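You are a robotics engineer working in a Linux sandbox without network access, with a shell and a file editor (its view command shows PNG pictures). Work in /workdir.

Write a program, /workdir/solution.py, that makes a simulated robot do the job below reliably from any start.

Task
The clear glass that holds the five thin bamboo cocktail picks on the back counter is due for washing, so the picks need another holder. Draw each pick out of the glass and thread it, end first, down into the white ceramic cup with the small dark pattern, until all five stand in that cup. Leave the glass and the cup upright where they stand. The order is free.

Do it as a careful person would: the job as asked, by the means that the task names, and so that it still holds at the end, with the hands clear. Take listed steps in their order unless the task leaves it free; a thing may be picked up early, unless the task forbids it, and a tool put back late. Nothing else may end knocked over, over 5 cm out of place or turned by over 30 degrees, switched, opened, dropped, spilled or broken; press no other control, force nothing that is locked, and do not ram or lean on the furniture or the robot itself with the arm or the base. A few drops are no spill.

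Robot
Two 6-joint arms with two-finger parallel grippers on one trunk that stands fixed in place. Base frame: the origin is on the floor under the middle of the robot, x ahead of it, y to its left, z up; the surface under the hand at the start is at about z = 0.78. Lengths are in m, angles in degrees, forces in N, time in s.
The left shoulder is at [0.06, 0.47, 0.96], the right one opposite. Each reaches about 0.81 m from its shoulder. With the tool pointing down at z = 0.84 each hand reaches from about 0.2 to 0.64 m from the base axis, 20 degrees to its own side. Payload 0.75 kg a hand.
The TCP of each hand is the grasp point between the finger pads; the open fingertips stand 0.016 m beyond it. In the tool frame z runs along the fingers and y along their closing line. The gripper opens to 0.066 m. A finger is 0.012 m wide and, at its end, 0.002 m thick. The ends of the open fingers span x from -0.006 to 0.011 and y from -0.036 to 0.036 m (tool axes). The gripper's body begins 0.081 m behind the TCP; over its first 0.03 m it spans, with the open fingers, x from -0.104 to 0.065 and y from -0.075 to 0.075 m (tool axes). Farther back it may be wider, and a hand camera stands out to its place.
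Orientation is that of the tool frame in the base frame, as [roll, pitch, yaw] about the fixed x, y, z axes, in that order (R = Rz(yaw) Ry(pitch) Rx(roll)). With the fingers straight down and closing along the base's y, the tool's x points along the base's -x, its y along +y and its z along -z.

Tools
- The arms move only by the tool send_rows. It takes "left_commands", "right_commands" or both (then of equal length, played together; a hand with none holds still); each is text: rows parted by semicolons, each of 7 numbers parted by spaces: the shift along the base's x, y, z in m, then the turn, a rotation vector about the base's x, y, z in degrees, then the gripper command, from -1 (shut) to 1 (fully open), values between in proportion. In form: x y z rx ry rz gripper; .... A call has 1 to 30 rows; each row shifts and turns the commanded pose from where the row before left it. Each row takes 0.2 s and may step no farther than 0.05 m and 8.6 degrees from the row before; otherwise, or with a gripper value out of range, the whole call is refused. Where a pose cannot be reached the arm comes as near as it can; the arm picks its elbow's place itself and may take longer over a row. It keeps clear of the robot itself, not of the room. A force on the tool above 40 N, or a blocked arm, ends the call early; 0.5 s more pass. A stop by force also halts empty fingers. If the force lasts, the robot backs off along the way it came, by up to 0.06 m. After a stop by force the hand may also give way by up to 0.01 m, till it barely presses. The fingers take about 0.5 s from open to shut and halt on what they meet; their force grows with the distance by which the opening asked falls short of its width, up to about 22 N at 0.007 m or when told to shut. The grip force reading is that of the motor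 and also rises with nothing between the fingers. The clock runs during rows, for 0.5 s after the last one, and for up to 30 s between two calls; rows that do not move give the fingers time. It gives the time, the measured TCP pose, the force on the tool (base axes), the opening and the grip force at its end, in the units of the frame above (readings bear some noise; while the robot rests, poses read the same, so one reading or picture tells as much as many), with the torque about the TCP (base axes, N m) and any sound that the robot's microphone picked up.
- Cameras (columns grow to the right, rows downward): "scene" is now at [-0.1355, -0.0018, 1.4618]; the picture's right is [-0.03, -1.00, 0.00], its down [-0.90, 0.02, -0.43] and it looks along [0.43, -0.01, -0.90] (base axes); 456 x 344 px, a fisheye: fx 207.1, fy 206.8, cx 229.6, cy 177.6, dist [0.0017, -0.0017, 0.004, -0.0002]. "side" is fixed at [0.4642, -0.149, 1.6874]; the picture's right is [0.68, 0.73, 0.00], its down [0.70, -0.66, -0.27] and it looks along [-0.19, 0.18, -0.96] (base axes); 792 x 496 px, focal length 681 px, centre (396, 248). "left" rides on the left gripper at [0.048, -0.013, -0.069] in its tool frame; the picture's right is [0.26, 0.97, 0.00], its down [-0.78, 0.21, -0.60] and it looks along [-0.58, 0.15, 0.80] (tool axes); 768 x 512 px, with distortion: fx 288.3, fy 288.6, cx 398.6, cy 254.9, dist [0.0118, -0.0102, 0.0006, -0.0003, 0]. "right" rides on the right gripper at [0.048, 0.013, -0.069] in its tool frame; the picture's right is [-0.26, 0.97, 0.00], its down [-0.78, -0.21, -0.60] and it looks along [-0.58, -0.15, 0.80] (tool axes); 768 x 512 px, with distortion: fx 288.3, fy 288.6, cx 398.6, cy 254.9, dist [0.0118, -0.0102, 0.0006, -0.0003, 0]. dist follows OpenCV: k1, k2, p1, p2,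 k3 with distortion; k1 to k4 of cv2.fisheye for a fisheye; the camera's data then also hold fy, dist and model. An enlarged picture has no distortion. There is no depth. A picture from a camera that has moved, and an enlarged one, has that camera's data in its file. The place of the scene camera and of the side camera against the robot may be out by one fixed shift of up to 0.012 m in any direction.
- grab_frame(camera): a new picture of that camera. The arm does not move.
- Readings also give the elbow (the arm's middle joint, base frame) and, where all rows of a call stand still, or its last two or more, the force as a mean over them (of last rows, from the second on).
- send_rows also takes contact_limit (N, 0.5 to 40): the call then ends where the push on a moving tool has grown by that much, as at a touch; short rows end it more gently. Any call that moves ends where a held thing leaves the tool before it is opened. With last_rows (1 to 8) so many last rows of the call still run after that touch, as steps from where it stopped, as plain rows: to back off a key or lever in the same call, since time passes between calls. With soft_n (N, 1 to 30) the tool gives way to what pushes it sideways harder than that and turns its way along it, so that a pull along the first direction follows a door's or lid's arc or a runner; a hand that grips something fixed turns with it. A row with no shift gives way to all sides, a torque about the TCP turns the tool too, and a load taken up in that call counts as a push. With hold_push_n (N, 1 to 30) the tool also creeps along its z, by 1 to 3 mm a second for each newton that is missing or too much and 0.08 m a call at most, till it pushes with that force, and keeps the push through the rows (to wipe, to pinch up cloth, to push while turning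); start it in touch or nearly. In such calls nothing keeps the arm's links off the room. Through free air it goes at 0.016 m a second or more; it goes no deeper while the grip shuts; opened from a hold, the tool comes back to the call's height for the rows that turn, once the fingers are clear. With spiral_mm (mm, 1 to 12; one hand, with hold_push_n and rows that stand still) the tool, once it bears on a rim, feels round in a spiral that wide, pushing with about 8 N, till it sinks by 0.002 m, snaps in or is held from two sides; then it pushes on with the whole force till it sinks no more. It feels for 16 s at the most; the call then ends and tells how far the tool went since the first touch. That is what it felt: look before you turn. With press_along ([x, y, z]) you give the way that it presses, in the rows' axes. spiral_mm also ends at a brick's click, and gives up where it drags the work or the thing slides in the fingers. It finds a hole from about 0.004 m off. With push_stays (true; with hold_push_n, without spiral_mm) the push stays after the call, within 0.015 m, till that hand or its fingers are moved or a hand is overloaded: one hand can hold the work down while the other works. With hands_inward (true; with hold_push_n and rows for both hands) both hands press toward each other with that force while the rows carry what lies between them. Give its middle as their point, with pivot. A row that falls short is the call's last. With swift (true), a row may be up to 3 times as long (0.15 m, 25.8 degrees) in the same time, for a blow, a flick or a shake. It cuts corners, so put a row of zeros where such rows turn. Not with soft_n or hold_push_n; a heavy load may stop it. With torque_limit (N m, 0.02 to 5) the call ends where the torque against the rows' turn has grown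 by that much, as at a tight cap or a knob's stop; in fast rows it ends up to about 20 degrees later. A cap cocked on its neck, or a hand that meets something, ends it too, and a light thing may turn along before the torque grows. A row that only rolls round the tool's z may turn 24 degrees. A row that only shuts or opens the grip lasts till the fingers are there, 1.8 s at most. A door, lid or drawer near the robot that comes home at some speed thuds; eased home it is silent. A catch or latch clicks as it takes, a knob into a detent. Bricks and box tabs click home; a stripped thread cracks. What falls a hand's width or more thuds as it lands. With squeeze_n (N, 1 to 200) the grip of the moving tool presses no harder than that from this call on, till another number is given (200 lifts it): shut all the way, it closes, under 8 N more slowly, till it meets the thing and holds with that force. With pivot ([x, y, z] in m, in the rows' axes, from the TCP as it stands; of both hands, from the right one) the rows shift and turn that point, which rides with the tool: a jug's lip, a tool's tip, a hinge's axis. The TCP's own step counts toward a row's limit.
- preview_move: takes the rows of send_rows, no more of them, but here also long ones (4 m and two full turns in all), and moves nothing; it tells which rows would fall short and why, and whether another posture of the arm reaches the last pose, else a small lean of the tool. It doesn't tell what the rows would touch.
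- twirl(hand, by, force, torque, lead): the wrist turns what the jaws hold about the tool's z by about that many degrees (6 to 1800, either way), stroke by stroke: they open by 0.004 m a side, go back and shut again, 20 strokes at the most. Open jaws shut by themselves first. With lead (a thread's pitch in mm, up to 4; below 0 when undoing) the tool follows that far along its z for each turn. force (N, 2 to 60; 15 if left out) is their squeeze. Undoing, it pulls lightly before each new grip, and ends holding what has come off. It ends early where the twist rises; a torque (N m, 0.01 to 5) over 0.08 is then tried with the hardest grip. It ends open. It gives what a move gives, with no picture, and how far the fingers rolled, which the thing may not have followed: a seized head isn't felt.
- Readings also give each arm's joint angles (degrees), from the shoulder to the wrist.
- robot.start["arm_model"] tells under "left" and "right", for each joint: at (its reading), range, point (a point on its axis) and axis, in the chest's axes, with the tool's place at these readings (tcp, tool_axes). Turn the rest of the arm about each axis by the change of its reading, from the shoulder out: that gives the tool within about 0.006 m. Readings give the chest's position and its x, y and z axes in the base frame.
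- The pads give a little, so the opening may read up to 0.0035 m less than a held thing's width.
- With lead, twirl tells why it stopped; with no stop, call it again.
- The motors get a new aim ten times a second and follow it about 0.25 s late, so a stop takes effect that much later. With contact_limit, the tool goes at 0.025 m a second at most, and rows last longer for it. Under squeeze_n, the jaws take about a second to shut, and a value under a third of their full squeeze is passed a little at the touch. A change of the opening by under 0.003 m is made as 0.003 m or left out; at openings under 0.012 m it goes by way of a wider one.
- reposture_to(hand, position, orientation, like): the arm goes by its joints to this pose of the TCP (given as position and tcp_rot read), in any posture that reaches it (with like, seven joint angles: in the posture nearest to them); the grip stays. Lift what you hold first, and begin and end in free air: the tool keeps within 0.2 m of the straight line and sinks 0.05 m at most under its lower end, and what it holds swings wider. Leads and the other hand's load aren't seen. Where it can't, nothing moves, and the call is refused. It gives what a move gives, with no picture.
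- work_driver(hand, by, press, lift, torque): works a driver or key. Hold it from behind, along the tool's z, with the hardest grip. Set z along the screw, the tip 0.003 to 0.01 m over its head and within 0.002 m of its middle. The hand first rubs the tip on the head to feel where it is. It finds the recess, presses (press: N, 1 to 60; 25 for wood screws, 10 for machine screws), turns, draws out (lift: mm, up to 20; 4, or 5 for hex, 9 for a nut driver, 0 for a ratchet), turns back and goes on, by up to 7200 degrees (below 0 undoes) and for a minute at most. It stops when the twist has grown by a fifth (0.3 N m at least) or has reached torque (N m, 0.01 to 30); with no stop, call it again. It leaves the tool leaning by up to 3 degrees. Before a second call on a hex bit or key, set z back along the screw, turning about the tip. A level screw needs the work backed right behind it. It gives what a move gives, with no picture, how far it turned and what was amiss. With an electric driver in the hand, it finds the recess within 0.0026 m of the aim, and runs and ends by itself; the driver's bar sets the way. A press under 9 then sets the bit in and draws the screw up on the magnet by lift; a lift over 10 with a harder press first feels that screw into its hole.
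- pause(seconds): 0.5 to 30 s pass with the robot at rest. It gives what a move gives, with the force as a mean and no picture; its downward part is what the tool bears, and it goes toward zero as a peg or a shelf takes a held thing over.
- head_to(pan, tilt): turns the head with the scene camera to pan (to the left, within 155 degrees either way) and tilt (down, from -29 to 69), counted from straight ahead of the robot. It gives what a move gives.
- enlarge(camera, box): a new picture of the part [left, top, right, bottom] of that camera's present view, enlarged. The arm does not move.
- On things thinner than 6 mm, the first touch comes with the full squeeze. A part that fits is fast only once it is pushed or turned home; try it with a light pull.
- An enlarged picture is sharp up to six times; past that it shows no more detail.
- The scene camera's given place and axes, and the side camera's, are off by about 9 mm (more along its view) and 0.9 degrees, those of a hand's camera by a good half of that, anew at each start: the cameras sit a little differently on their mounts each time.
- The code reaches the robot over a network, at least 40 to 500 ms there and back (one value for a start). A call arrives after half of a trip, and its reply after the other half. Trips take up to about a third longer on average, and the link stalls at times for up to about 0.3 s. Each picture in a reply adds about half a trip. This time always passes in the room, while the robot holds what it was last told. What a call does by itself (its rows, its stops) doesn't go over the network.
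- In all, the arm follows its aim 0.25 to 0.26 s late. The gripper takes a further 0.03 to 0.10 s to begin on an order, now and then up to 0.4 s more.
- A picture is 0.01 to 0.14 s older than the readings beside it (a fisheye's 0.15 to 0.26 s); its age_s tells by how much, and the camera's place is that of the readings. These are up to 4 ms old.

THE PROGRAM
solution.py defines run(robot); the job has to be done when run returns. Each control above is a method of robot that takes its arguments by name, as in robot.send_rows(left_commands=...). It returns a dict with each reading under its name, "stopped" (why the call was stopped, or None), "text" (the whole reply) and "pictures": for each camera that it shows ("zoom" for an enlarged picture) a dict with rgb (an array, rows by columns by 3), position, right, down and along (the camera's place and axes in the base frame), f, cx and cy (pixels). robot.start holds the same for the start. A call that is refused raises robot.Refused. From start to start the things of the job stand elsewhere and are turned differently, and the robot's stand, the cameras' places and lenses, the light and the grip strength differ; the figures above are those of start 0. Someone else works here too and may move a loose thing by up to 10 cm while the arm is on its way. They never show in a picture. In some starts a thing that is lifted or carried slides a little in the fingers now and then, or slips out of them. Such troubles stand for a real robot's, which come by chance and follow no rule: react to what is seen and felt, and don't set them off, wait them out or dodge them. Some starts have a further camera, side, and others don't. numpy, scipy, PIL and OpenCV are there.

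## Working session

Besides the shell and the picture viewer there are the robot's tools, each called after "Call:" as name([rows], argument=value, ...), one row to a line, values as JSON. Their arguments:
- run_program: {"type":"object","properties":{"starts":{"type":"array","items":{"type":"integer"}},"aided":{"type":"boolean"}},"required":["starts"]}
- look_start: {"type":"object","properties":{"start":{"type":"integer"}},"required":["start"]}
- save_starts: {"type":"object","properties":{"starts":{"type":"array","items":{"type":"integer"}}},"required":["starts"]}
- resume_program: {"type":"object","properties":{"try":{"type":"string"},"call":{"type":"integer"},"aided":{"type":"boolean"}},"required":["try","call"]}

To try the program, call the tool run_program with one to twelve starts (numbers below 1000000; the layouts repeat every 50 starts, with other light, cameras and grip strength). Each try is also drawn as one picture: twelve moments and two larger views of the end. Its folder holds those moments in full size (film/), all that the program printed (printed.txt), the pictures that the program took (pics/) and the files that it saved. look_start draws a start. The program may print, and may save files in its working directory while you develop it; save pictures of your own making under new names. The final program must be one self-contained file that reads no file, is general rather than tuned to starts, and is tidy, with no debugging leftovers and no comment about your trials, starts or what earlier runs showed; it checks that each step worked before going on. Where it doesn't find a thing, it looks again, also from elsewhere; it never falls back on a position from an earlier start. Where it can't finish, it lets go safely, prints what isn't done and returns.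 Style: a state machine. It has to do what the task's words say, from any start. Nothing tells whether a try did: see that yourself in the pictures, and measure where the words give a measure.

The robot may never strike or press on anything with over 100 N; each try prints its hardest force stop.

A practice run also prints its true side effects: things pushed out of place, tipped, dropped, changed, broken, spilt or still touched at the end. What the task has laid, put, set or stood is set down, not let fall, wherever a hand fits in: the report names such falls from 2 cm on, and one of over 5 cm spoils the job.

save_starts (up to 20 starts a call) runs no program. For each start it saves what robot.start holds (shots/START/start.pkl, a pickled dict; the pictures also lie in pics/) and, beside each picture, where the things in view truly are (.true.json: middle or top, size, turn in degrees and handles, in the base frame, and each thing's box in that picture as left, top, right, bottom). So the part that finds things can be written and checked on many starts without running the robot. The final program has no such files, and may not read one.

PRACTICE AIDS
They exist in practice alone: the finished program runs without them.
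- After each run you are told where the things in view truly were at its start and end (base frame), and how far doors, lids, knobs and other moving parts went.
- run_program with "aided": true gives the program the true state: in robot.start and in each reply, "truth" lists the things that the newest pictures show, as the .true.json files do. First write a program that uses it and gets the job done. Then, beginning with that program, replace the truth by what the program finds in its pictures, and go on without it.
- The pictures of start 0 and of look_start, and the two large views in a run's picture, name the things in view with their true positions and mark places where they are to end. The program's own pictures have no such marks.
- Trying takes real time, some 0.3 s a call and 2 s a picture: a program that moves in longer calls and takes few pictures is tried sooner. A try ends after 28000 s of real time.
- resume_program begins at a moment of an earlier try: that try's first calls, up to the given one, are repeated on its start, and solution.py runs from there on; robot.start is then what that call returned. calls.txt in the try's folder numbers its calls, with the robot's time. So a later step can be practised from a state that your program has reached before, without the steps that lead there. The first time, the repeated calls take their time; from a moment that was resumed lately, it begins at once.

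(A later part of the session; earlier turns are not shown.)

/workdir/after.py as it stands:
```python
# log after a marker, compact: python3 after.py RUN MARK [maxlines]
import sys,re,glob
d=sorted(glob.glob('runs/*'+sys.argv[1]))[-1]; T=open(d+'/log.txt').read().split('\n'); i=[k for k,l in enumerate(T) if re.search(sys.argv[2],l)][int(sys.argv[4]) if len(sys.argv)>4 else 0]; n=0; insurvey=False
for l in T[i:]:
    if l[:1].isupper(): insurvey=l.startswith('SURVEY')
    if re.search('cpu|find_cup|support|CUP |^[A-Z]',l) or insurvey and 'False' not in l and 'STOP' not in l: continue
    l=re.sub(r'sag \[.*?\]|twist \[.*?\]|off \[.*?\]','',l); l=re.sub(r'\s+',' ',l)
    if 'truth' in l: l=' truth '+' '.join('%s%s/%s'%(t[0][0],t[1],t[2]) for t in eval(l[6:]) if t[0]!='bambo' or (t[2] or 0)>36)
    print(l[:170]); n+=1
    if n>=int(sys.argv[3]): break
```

Call:
run_program(starts=[14,18,23,24,25,26], aided=true)

```text
start 14: the program ran to its end; ended at 444 s after 247 calls; force stops 0; side effects: none; picture: runs/015_start14/film.png
truly, at the start (base frame, m): bamboo pick middle [0.399, -0.09, 0.858], turned 116.0 degrees; patterned cup middle [0.353, 0.01, 0.832], turned 177.0 degrees; bamboo pick middle [0.421, -0.09, 0.858], turned 65.0 degrees; bamboo pick middle [0.435, -0.107, 0.858], turned 13.0 degrees; bamboo pick middle [0.43, -0.129, 0.858], turned -38.0 degrees; bamboo pick middle [0.41, -0.139, 0.858], turned -90.0 degrees; water glass middle [0.41, -0.113, 0.833], turned -90.0 degrees; garnish jar middle [0.41, -0.318, 0.842], turned 60.0 degrees; garnish jar middle [0.42, -0.445, 0.837], turned 80.0 degrees; syrup squeeze bottle middle [0.55, -0.382, 0.897], turned -90.0 degrees; chopping board middle [0.42, 0.32, 0.786],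 turned -89.0 degrees; rocks glass middle [0.64, 0.205, 0.824], turned -90.0 degrees; rolled towel middle [0.41, 0.4, 0.814], turned -76.0 degrees
truly, at the end (base frame, m): bamboo pick middle [0.335, -0.013, 0.857], turned 157.0 degrees; patterned cup middle [0.353, 0.01, 0.832], turned 177.0 degrees; bamboo pick middle [0.376, 0.026, 0.857], turned 60.0 degrees; bamboo pick middle [0.372, -0.011, 0.857], turned 59.0 degrees; bamboo pick middle [0.488, -0.112, 0.783], turned -46.0 degrees; bamboo pick middle [0.333, 0.029, 0.856], turned -121.0 degrees; garnish jar middle [0.41, -0.318, 0.842], turned 60.0 degrees; water glass middle [0.41, -0.113, 0.833], turned -90.0 degrees; syrup squeeze bottle middle [0.55, -0.382, 0.897], turned -90.0 degrees; rolled towel middle [0.41, 0.4, 0.814], turned -76.0 degrees; garnish jar middle [0.42, -0.445, 0.837], turned 80.0 degrees; chopping board middle [0.42, 0.32, 0.786], turned -89.0 degrees; herb liqueur bottle middle [0.75, -0.211, 0.888], turned -103.0 degrees; garnish jar middle [0.43, -0.524, 0.835], turned -90.0 degrees; gin bottle middle [0.77, -0.326, 0.908], turned -86.0 degrees; garnish jar middle [0.61, -0.524, 0.88], turned 160.0 degrees
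Not done: only 4 of the 5 picks are seen to stand in the cup.
t=444 calls 247 set rec * * * cho app dra car sur rec * cho app sur rec cho app sur rec cho app sur rec cho app sur rec cho app sur rec cho app sur rec giv fin

start 18: the program ran to its end; ended at 451 s after 219 calls; force stops 0; side effects: pick3 on the floor; picture: runs/015_start18/film.png
truly, at the start (base frame, m): bamboo pick middle [0.399, -0.09, 0.858], turned 116.0 degrees; patterned cup middle [0.329, -0.006, 0.832], turned 4.0 degrees; bamboo pick middle [0.421, -0.09, 0.858], turned 65.0 degrees; bamboo pick middle [0.435, -0.107, 0.858], turned 13.0 degrees; bamboo pick middle [0.43, -0.129, 0.858], turned -38.0 degrees; bamboo pick middle [0.41, -0.139, 0.858], turned -90.0 degrees; garnish jar middle [0.41, -0.318, 0.842], turned 60.0 degrees; water glass middle [0.41, -0.113, 0.833], turned -90.0 degrees; syrup squeeze bottle middle [0.55, -0.382, 0.897], turned -90.0 degrees; garnish jar middle [0.42, -0.445, 0.837], turned 80.0 degrees; garnish jar middle [0.43, -0.524, 0.835], turned -90.0 degrees; chopping board middle [0.42, 0.32, 0.786], turned -89.0 degrees; garnish jar middle [0.61, -0.524, 0.88], turned 160.0 degrees; herb liqueur bottle middle [0.75, -0.211, 0.888], turned -103.0 degrees
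truly, at the end (base frame, m): bamboo pick middle [0.339, -0.03, 0.856], turned 122.0 degrees; patterned cup middle [0.329, -0.006, 0.832], turned 4.0 degrees; bamboo pick middle [0.346, 0.014, 0.856], turned 58.0 degrees; bamboo pick middle [0.201, -0.132, 0.001], turned -74.0 degrees; bamboo pick middle [0.311, 0.015, 0.856], turned 55.0 degrees; bamboo pick middle [0.309, -0.021, 0.855], turned -122.0 degrees; garnish jar middle [0.41, -0.318, 0.842], turned 60.0 degrees; garnish jar middle [0.42, -0.445, 0.837], turned 80.0 degrees; rolled towel middle [0.41, 0.4, 0.814], turned -76.0 degrees; syrup squeeze bottle middle [0.55, -0.382, 0.897], turned -90.0 degrees; chopping board middle [0.42, 0.32, 0.786], turned -89.0 degrees; garnish jar middle [0.43, -0.524, 0.835], turned -90.0 degrees; water glass middle [0.41, -0.112, 0.833], turned -90.0 degrees; garnish jar middle [0.422, -0.616, 0.83], turned 120.0 degrees; garnish jar middle [0.61, -0.524, 0.88], turned 160.0 degrees; rocks glass middle [0.64, 0.385, 0.824], turned -90.0 degrees
Not done: only 4 of the 5 picks are seen to stand in the cup.
t=450 calls 219 set rec * * * cho app dra car sur rec * cho sur rec cho app sur rec cho sur rec cho sur rec cho sur rec cho sur rec giv fin

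start 23: the program ran to its end; ended at 391 s after 217 calls; force stops 0; side effects: none; picture: runs/015_start23/film.png
truly, at the start (base frame, m): bamboo pick middle [0.449, 0.01, 0.858], turned 116.0 degrees; patterned cup middle [0.5, 0.088, 0.832], turned -92.0 degrees; bamboo pick middle [0.471, 0.01, 0.858], turned 65.0 degrees; bamboo pick middle [0.485, -0.007, 0.858], turned 13.0 degrees; bamboo pick middle [0.48, -0.029, 0.858], turned -38.0 degrees; bamboo pick middle [0.46, -0.039, 0.858], turned -90.0 degrees; garnish jar middle [0.46, -0.218, 0.842], turned 60.0 degrees; water glass middle [0.46, -0.013, 0.833], turned -90.0 degrees; garnish jar middle [0.47, -0.345, 0.837], turned 80.0 degrees; syrup squeeze bottle middle [0.6, -0.282, 0.897], turned -90.0 degrees; garnish jar middle [0.48, -0.424, 0.835], turned -90.0 degrees; chopping board middle [0.47, 0.42, 0.786], turned -89.0 degrees
truly, at the end (base frame, m): bamboo pick middle [0.48, 0.106, 0.857], turned 141.0 degrees; patterned cup middle [0.5, 0.088, 0.832], turned -92.0 degrees; bamboo pick middle [0.519, 0.068, 0.856], turned 55.0 degrees; bamboo pick middle [0.544, 0.058, 0.781], turned -65.0 degrees; bamboo pick middle [0.485, 0.065, 0.857], turned -101.0 degrees; bamboo pick middle [0.525, 0.097, 0.856], turned -43.0 degrees; garnish jar middle [0.47, -0.345, 0.837], turned 80.0 degrees; garnish jar middle [0.48, -0.424, 0.835], turned -90.0 degrees; garnish jar middle [0.46, -0.218, 0.842], turned 60.0 degrees; rolled towel middle [0.46, 0.5, 0.814], turned -76.0 degrees; garnish jar middle [0.472, -0.516, 0.83], turned 120.0 degrees; chopping board middle [0.47, 0.42, 0.786], turned -89.0 degrees; syrup squeeze bottle middle [0.6, -0.282, 0.897], turned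 -90.0 degrees; garnish jar middle [0.66, -0.424, 0.88], turned 160.0 degrees; garnish jar middle [0.46, -0.634, 0.822], turned 140.0 degrees; water glass middle [0.46, -0.014, 0.833], turned -90.0 degrees
Not done: only 4 of the 5 picks are seen to stand in the cup.
t=391 calls 217 set rec * * * cho app dra car sur rec * cho sur rec cho sur rec cho sur rec cho sur rec cho sur rec cho sur rec giv fin

start 24: the program ran to its end; ended at 461 s after 255 calls; force stops 0; side effects: none; picture: runs/015_start24/film.png
truly, at the start (base frame, m): bamboo pick middle [0.349, 0.01, 0.858], turned 116.0 degrees; patterned cup middle [0.264, 0.064, 0.832], turned -80.0 degrees; bamboo pick middle [0.371, 0.01, 0.858], turned 65.0 degrees; bamboo pick middle [0.385, -0.007, 0.858], turned 13.0 degrees; bamboo pick middle [0.38, -0.029, 0.858], turned -38.0 degrees; bamboo pick middle [0.36, -0.039, 0.858], turned -90.0 degrees; garnish jar middle [0.36, -0.218, 0.842], turned 60.0 degrees; water glass middle [0.36, -0.013, 0.833], turned -90.0 degrees; garnish jar middle [0.37, -0.345, 0.837], turned 80.0 degrees; syrup squeeze bottle middle [0.5, -0.282, 0.897], turned -90.0 degrees; garnish jar middle [0.38, -0.424, 0.835], turned -90.0 degrees
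truly, at the end (base frame, m): bamboo pick middle [0.277, 0.04, 0.857], turned 117.0 degrees; patterned cup middle [0.264, 0.064, 0.832], turned -80.0 degrees; bamboo pick middle [0.288, 0.078, 0.857], turned 67.0 degrees; bamboo pick middle [0.242, 0.082, 0.856], turned 64.0 degrees; bamboo pick middle [0.315, -0.029, 0.781], turned -18.0 degrees; bamboo pick middle [0.239, 0.053, 0.856], turned -115.0 degrees; water glass middle [0.36, -0.013, 0.833], turned -90.0 degrees; garnish jar middle [0.36, -0.218, 0.842], turned 60.0 degrees; garnish jar middle [0.372, -0.516, 0.83], turned 120.0 degrees; garnish jar middle [0.38, -0.424, 0.835], turned -90.0 degrees; garnish jar middle [0.563, -0.45, 0.88], turned -179.0 degrees; garnish jar middle [0.577, -0.563, 0.883], turned 172.0 degrees; garnish jar middle [0.36, -0.634, 0.822], turned 140.0 degrees; garnish jar middle [0.37, -0.345, 0.837], turned 80.0 degrees; syrup squeeze bottle middle [0.5, -0.282, 0.897], turned -90.0 degrees; garnish jar middle [0.56, -0.672, 0.86], turned -160.0 degrees
Not done: only 4 of the 5 picks are seen to stand in the cup.
t=461 calls 255 set rec * * * cho app dra car sur rec * cho app sur rec cho app sur rec cho app dra car sur rec cho app sur rec cho app sur rec cho app sur rec giv fin

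start 25: the program ran to its end; ended at 514 s after 272 calls; force stops 1, the hardest at 40 N; side effects: none; picture: runs/015_start25/film.png
truly, at the start (base frame, m): bamboo pick middle [0.449, 0.01, 0.858], turned 116.0 degrees; patterned cup middle [0.491, 0.098, 0.832], turned 101.0 degrees; bamboo pick middle [0.471, 0.01, 0.858], turned 65.0 degrees; bamboo pick middle [0.485, -0.007, 0.858], turned 13.0 degrees; bamboo pick middle [0.48, -0.029, 0.858], turned -38.0 degrees; bamboo pick middle [0.46, -0.039, 0.858], turned -90.0 degrees; garnish jar middle [0.46, -0.218, 0.842], turned 60.0 degrees; water glass middle [0.46, -0.013, 0.833], turned -90.0 degrees; garnish jar middle [0.47, -0.345, 0.837], turned 80.0 degrees; syrup squeeze bottle middle [0.6, -0.282, 0.897], turned -90.0 degrees; garnish jar middle [0.48, -0.424, 0.835], turned -90.0 degrees
truly, at the end (base frame, m): bamboo pick middle [0.472, 0.117, 0.856], turned 158.0 degrees; patterned cup middle [0.491, 0.099, 0.832], turned 100.0 degrees; bamboo pick middle [0.517, 0.097, 0.856], turned 67.0 degrees; bamboo pick middle [0.625, 0.148, 0.781], turned 132.0 degrees; bamboo pick middle [0.495, 0.072, 0.856], turned -79.0 degrees; bamboo pick middle [0.481, 0.08, 0.854], turned -109.0 degrees; garnish jar middle [0.47, -0.345, 0.837], turned 80.0 degrees; garnish jar middle [0.48, -0.424, 0.835], turned -90.0 degrees; garnish jar middle [0.46, -0.218, 0.842], turned 60.0 degrees; garnish jar middle [0.472, -0.516, 0.83], turned 120.0 degrees; rolled towel middle [0.46, 0.5, 0.814], turned -76.0 degrees; chopping board middle [0.47, 0.42, 0.786], turned -89.0 degrees; syrup squeeze bottle middle [0.6, -0.282, 0.897], turned -90.0 degrees; garnish jar middle [0.46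, -0.634, 0.822], turned 140.0 degrees; garnish jar middle [0.66, -0.424, 0.88], turned 160.0 degrees
Not done: only 4 of the 5 picks are seen to stand in the cup.
t=514 calls 272 set rec * * cho app dra car thr car thr car thr car thr car thr sur rec cho app dra car sur rec * cho app sur rec cho app sur rec cho app sur rec cho app sur rec cho app sur rec cho app sur rec giv fin

start 26: the program ran to its end; ended at 650 s after 271 calls; force stops 0; side effects: none; picture: runs/015_start26/film.png
truly, at the start (base frame, m): bamboo pick middle [0.449, -0.09, 0.858], turned 116.0 degrees; patterned cup middle [0.412, -0.013, 0.832], turned 6.0 degrees; bamboo pick middle [0.471, -0.09, 0.858], turned 65.0 degrees; bamboo pick middle [0.485, -0.107, 0.858], turned 13.0 degrees; bamboo pick middle [0.48, -0.129, 0.858], turned -38.0 degrees; bamboo pick middle [0.46, -0.139, 0.858], turned -90.0 degrees; water glass middle [0.46, -0.113, 0.833], turned -90.0 degrees; garnish jar middle [0.46, -0.318, 0.842], turned 60.0 degrees; garnish jar middle [0.47, -0.445, 0.837], turned 80.0 degrees; syrup squeeze bottle middle [0.6, -0.382, 0.897], turned -90.0 degrees; chopping board middle [0.47, 0.32, 0.786], turned -89.0 degrees
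truly, at the end (base frame, m): bamboo pick middle [0.392, -0.023, 0.854], turned 46.0 degrees; patterned cup middle [0.412, -0.013, 0.832], turned 6.0 degrees; bamboo pick middle [0.437, -0.026, 0.856], turned 50.0 degrees; bamboo pick middle [0.396, -0.03, 0.855], turned 60.0 degrees; bamboo pick middle [0.354, -0.075, 0.781], turned -83.0 degrees; bamboo pick middle [0.398, 0.012, 0.856], turned -131.0 degrees; garnish jar middle [0.46, -0.318, 0.842], turned 60.0 degrees; rolled towel middle [0.46, 0.4, 0.814], turned -76.0 degrees; garnish jar middle [0.47, -0.445, 0.837], turned 80.0 degrees; chopping board middle [0.47, 0.32, 0.786], turned -89.0 degrees; garnish jar middle [0.48, -0.524, 0.835], turned -90.0 degrees; syrup squeeze bottle middle [0.6, -0.382, 0.897], turned -90.0 degrees; water glass middle [0.46, -0.113, 0.833], turned -90.0 degrees; garnish jar middle [0.472, -0.616, 0.83], turned 120.0 degrees
truly, parts that move: centre fridge door turns from 0 (shut) to 105 (open) degrees: 0 at the start, 0 to 0 on the way, 0 at the end
Not done: only 4 of the 5 picks are seen to stand in the cup.
t=649 calls 271 set rec cho app sur rec * * * cho app dra car sur rec cho app sur rec * cho app sur rec cho app sur rec cho app sur rec cho app sur rec cho app sur rec cho app sur rec giv fin
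```

```bash
cd /workdir && python3 after.py 015_start25 chose 52 2; python3 after.py 015_start26 chose 14 0
```

```text
 chose left top[474 -44 927] tilt 6 az -93 depth 0.014 inhand 37 misalign 20 yaw 9 clear 9.2
 #68 t124 left move True [0.46, -0.025, 1.03] lean 32 err [-6.8 -4.8 -7.7] [ 0.3 0.6 -0.7] w 0.0182
 #69 t127 left move True [0.46, -0.025, 0.956] lean 32 err [-2.2 0.7 -4.9] [ 0.1 0.4 -0.4] w 0.0182
 #70 locate left True [0.36] innov 0.2/0.2
 target True top[474 -44 927] tilt 7 az -95 miss [-3.8 2.3 40.9]
 #71 t129 left move True [0.476, -0.043, 0.919] lean 32 err [-0.7 0.5 -2.5] [ 0.1 -0.1 -0.1] w 0.0182
 #72 locate left True [0.28] innov 0.4/0.0
 target True top[475 -44 927] tilt 7 az -95 miss [-1.9 0.6 -1.4]
 #73 grip 0.0 -> 0.0027 7.3
 #74 t134 left move True [0.468, -0.027, 1.076] lean 39 err [-0.1 -2.6 -6.3] [ 0.5 0.3 -0. ] w 0.0027
 goal top[497 73 932] tilt 6 az -100 foot [ -2.6 -14.8] lean 35 clear 15.8
 #75 t136 left move True [0.498, 0.068, 1.076] lean 35 err [ 0.3 0. -0.2] [ 0.2 -0. -0.2] w 0.0019
 #76 locate left True [0.47] innov 1.0/0.1
 held [-10.3 0. -20.9] [-15.2 0. -17. ] snap 11
 goal top[478 87 932] tilt 6 az -150 foot [-13. -7.5] lean 46 clear 7.2
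 #78 t141 left move True [0.478, 0.087, 1.053] lean 46 err [-0.9 -1.1 7.8] [-0.8 -2. -0.5] w 0.0019
 #79 locate left True [0.56] innov 0.7/0.2
 held [-0. 0. -0.] [-0. 0. -0.] snap 12
 goal top[478 87 932] tilt 6 az -150 foot [-13. -7.5] lean 46 clear 7.1
 #81 t146 left move True [0.481, 0.089, 0.915] lean 46 err [ 0.8 -0.8 2.4] [ 0.1 -1.1 -0.2] w 0.0019
 #82 t147 left move True [0.482, 0.09, 0.9] lean 46 err [ 3.3 -1.2 17.2] [-0.1 -2.7 -0.7] w 0.0023
 #84 t151 left move True [0.478, 0.087, 1.053] lean 46 err [ -0.2 -1.3 -10.9] [ 0.3 1.1 -0.1] w 0.0019
 goal top[478 87 932] tilt 6 az -150 foot [-13. -7.5] lean 46 clear 7.1
 #85 t152 left move True [0.478, 0.087, 1.053] lean 46 err [-1.2 -1.8 -3.2] [-0.2 0.6 -0.3] w 0.0019
 #86 locate left True [0.54] innov 0.9/0.1
 held [ 1.2 -0. -1. ] [-0.4 -0. 0.4] snap 13
 goal top[478 87 932] tilt 6 az -150 foot [-13. -7.5] lean 47 clear 7.1
 #88 t156 left move True [0.48, 0.089, 0.915] lean 47 err [-0.6 0.8 2.1] [ 0.3 -0.4 0. ] w 0.0019
 #89 t158 left move True [0.482, 0.09, 0.9] lean 47 err [ 3.6 -0.4 16.8] [-0.2 -1.5 -0.6] w 0.0023
 #91 t162 left move True [0.478, 0.087, 1.053] lean 47 err [ -0.1 -2.7 -13.8] [ 0.1 1.3 -0.2] w 0.0019
 goal top[478 87 932] tilt 6 az -150 foot [-13. -7.5] lean 47 clear 7.1
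 #92 t163 left move True [0.478, 0.087, 1.053] lean 47 err [ 0.3 -1.6 -9. ] [ 0.2 1. -0.1] w 0.0019
 #93 locate left True [0.55] innov 0.7/0.1
 held [ 8.4 -0. -2.4] [ 0.8 -0. 4.8] snap 14
 goal top[504 72 932] tilt 6 az -90 foot [ 0. -15.] lean 39 clear 6.4
 #95 t171 left move True [0.504, 0.073, 0.919] lean 39 err [-0.9 0.6 2.2] [-0.1 1.4 -1.6] w 0.0019
 #96 t172 left move True [0.504, 0.075, 0.904] lean 39 err [-1.7 -7.3 13.8] [-1.8 0.6 -0.8] w 0.0019
 #98 t176 left move True [0.504, 0.07, 1.057] lean 39 err [ 2.1 0.9 -5. ] [ 0.9 0.6 -0.3] w 0.0019
 goal top[501 71 932] tilt 6 az -90 foot [ 0. -15.] lean 39 clear 6.4
 #99 t177 left move True [0.501, 0.069, 1.057] lean 39 err [ 1.9 0.7 -9.9] [0.8 1. 0.2] w 0.0019
 #100 locate left True [0.23] innov 1.7/0.2
 held [-0. 0. -0.] [-0. 0. -0.] snap 15
 goal top[504 72 932] tilt 6 az -90 foot [ 0. -15.] lean 39 clear 6.3
 #102 t182 left move True [0.504, 0.073, 0.919] lean 39 err [-2.8 5.6 1.6] [ 0.5 -0.1 -0.2] w 0.0019
 #103 t184 left move True [0.504, 0.075, 0.904] lean 39 err [-2.3 -2.4 12.4] [-1. -0.5 -0.1] w 0.0019
 #105 t188 left move True [0.504, 0.07, 1.057] lean 39 err [ 5.4 -2.2 -3.3] [0.1 0. 0.2] w 0.0019
 goal top[503 71 932] tilt 6 az -90 foot [ 0. -15.] lean 39 clear 6.4
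 #106 t189 left move True [0.503, 0.069, 1.057] lean 39 err [ 2.3 -0.4 -7.3] [0.4 0.5 0. ] w 0.0019
 #107 locate left True [0.23] innov 0.9/0.1
 held [-11.4 0. -20.1] [-18.5 0. -12.4] snap 16
 goal top[497 73 932] tilt 6 az -100 foot [ -2.6 -14.8] lean 44 clear 3.2
 #109 t192 left move True [0.495, 0.075, 1.035] lean 44 err [ 1.5 -0.3 2.3] [ 0.2 -0.4 0.4] w 0.0019
 chose right top[ 484 -152 927] tilt 7 az -93 depth 0.014 inhand 21 misalign 10 yaw 56 clear 8.2
 #16 t39 right move True [0.485, -0.169, 1.03] lean 28 err [-0.2 -0.1 -4.9] [-1.1 1.6 0.4] w 0.0183
 #17 t41 right move True [0.485, -0.169, 0.956] lean 28 err [-3.8 0.8 -3.5] [-0.7 1.1 0.5] w 0.0183
 #18 locate right True [0.28] innov 6.1/1.1
 target False top[ 484 -152 927] tilt 8 az -86 miss [-1.8 -1.9 42.8]
 cup [431.3 -11.3 885. ] glass [ 483.2 -113.8 885. ] snap 2
 out top[493 -82 927] tilt 6 az 108
 out top[ 480 -149 927] tilt 5 az -123
 out top[ 509 -136 927] tilt 6 az -41
 out top[ 517 -106 927] tilt 5 az 8
 out top[467 -76 926] tilt 9 az 115
 truth p[412, -13, 832]/0 w[460, -113, 833]/0
 chose right top[ 517 -106 927] tilt 5 az 8 depth 0.014 inhand 17 misalign 20 yaw 7 clear 8.4
 #31 t72 right move True [0.513, -0.112, 1.03] lean 14 err [-3.3 1.1 -4.8] [-0.3 0.4 -0.4] w 0.0183
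```

```bash
cd /workdir && ls && cat build.sh && wc -l src/*.py
```

```text
after.py
an.py
base1.py
build.sh
clean.py
dig.py
exp1.py
exp2.py
exp3.py
exp4.py
explib.py
fing.pkl
kin.py
mkreplay.py
mont.py
pics
prob.py
runs
shots
show.py
snap.py
solution.py
src
src_v1
src_v2
start0
summ.py
t1.py
t10.py
t11.py
t12.py
t13.py
t14.py
t15.py
t16.py
t17.py
t18.py
t19.py
t2.py
t20.py
t21.py
t22.py
t23.py
t24.py
t3.py
t4.py
t5.py
t6.py
t7.py
t8.py
t9.py
v
vis0.py
vis1.py
#!/bin/bash
cd /workdir; cat src/[a-e]_*.py > clean.py
if [ "$1" = final ]; then cp clean.py solution.py; else cat clean.py src/z_dev.py $1 > solution.py; fi
python3 -c "import ast;ast.parse(open('/workdir/solution.py').read())" && wc -l clean.py
  121 src/a_head.py
  417 src/b_vision.py
  170 src/c_arm.py
  131 src/d_plan.py
  284 src/e_job.py
   91 src/z_dev.py
   12 src/z_drop.py
   12 src/z_probe.py
 1238 total
```

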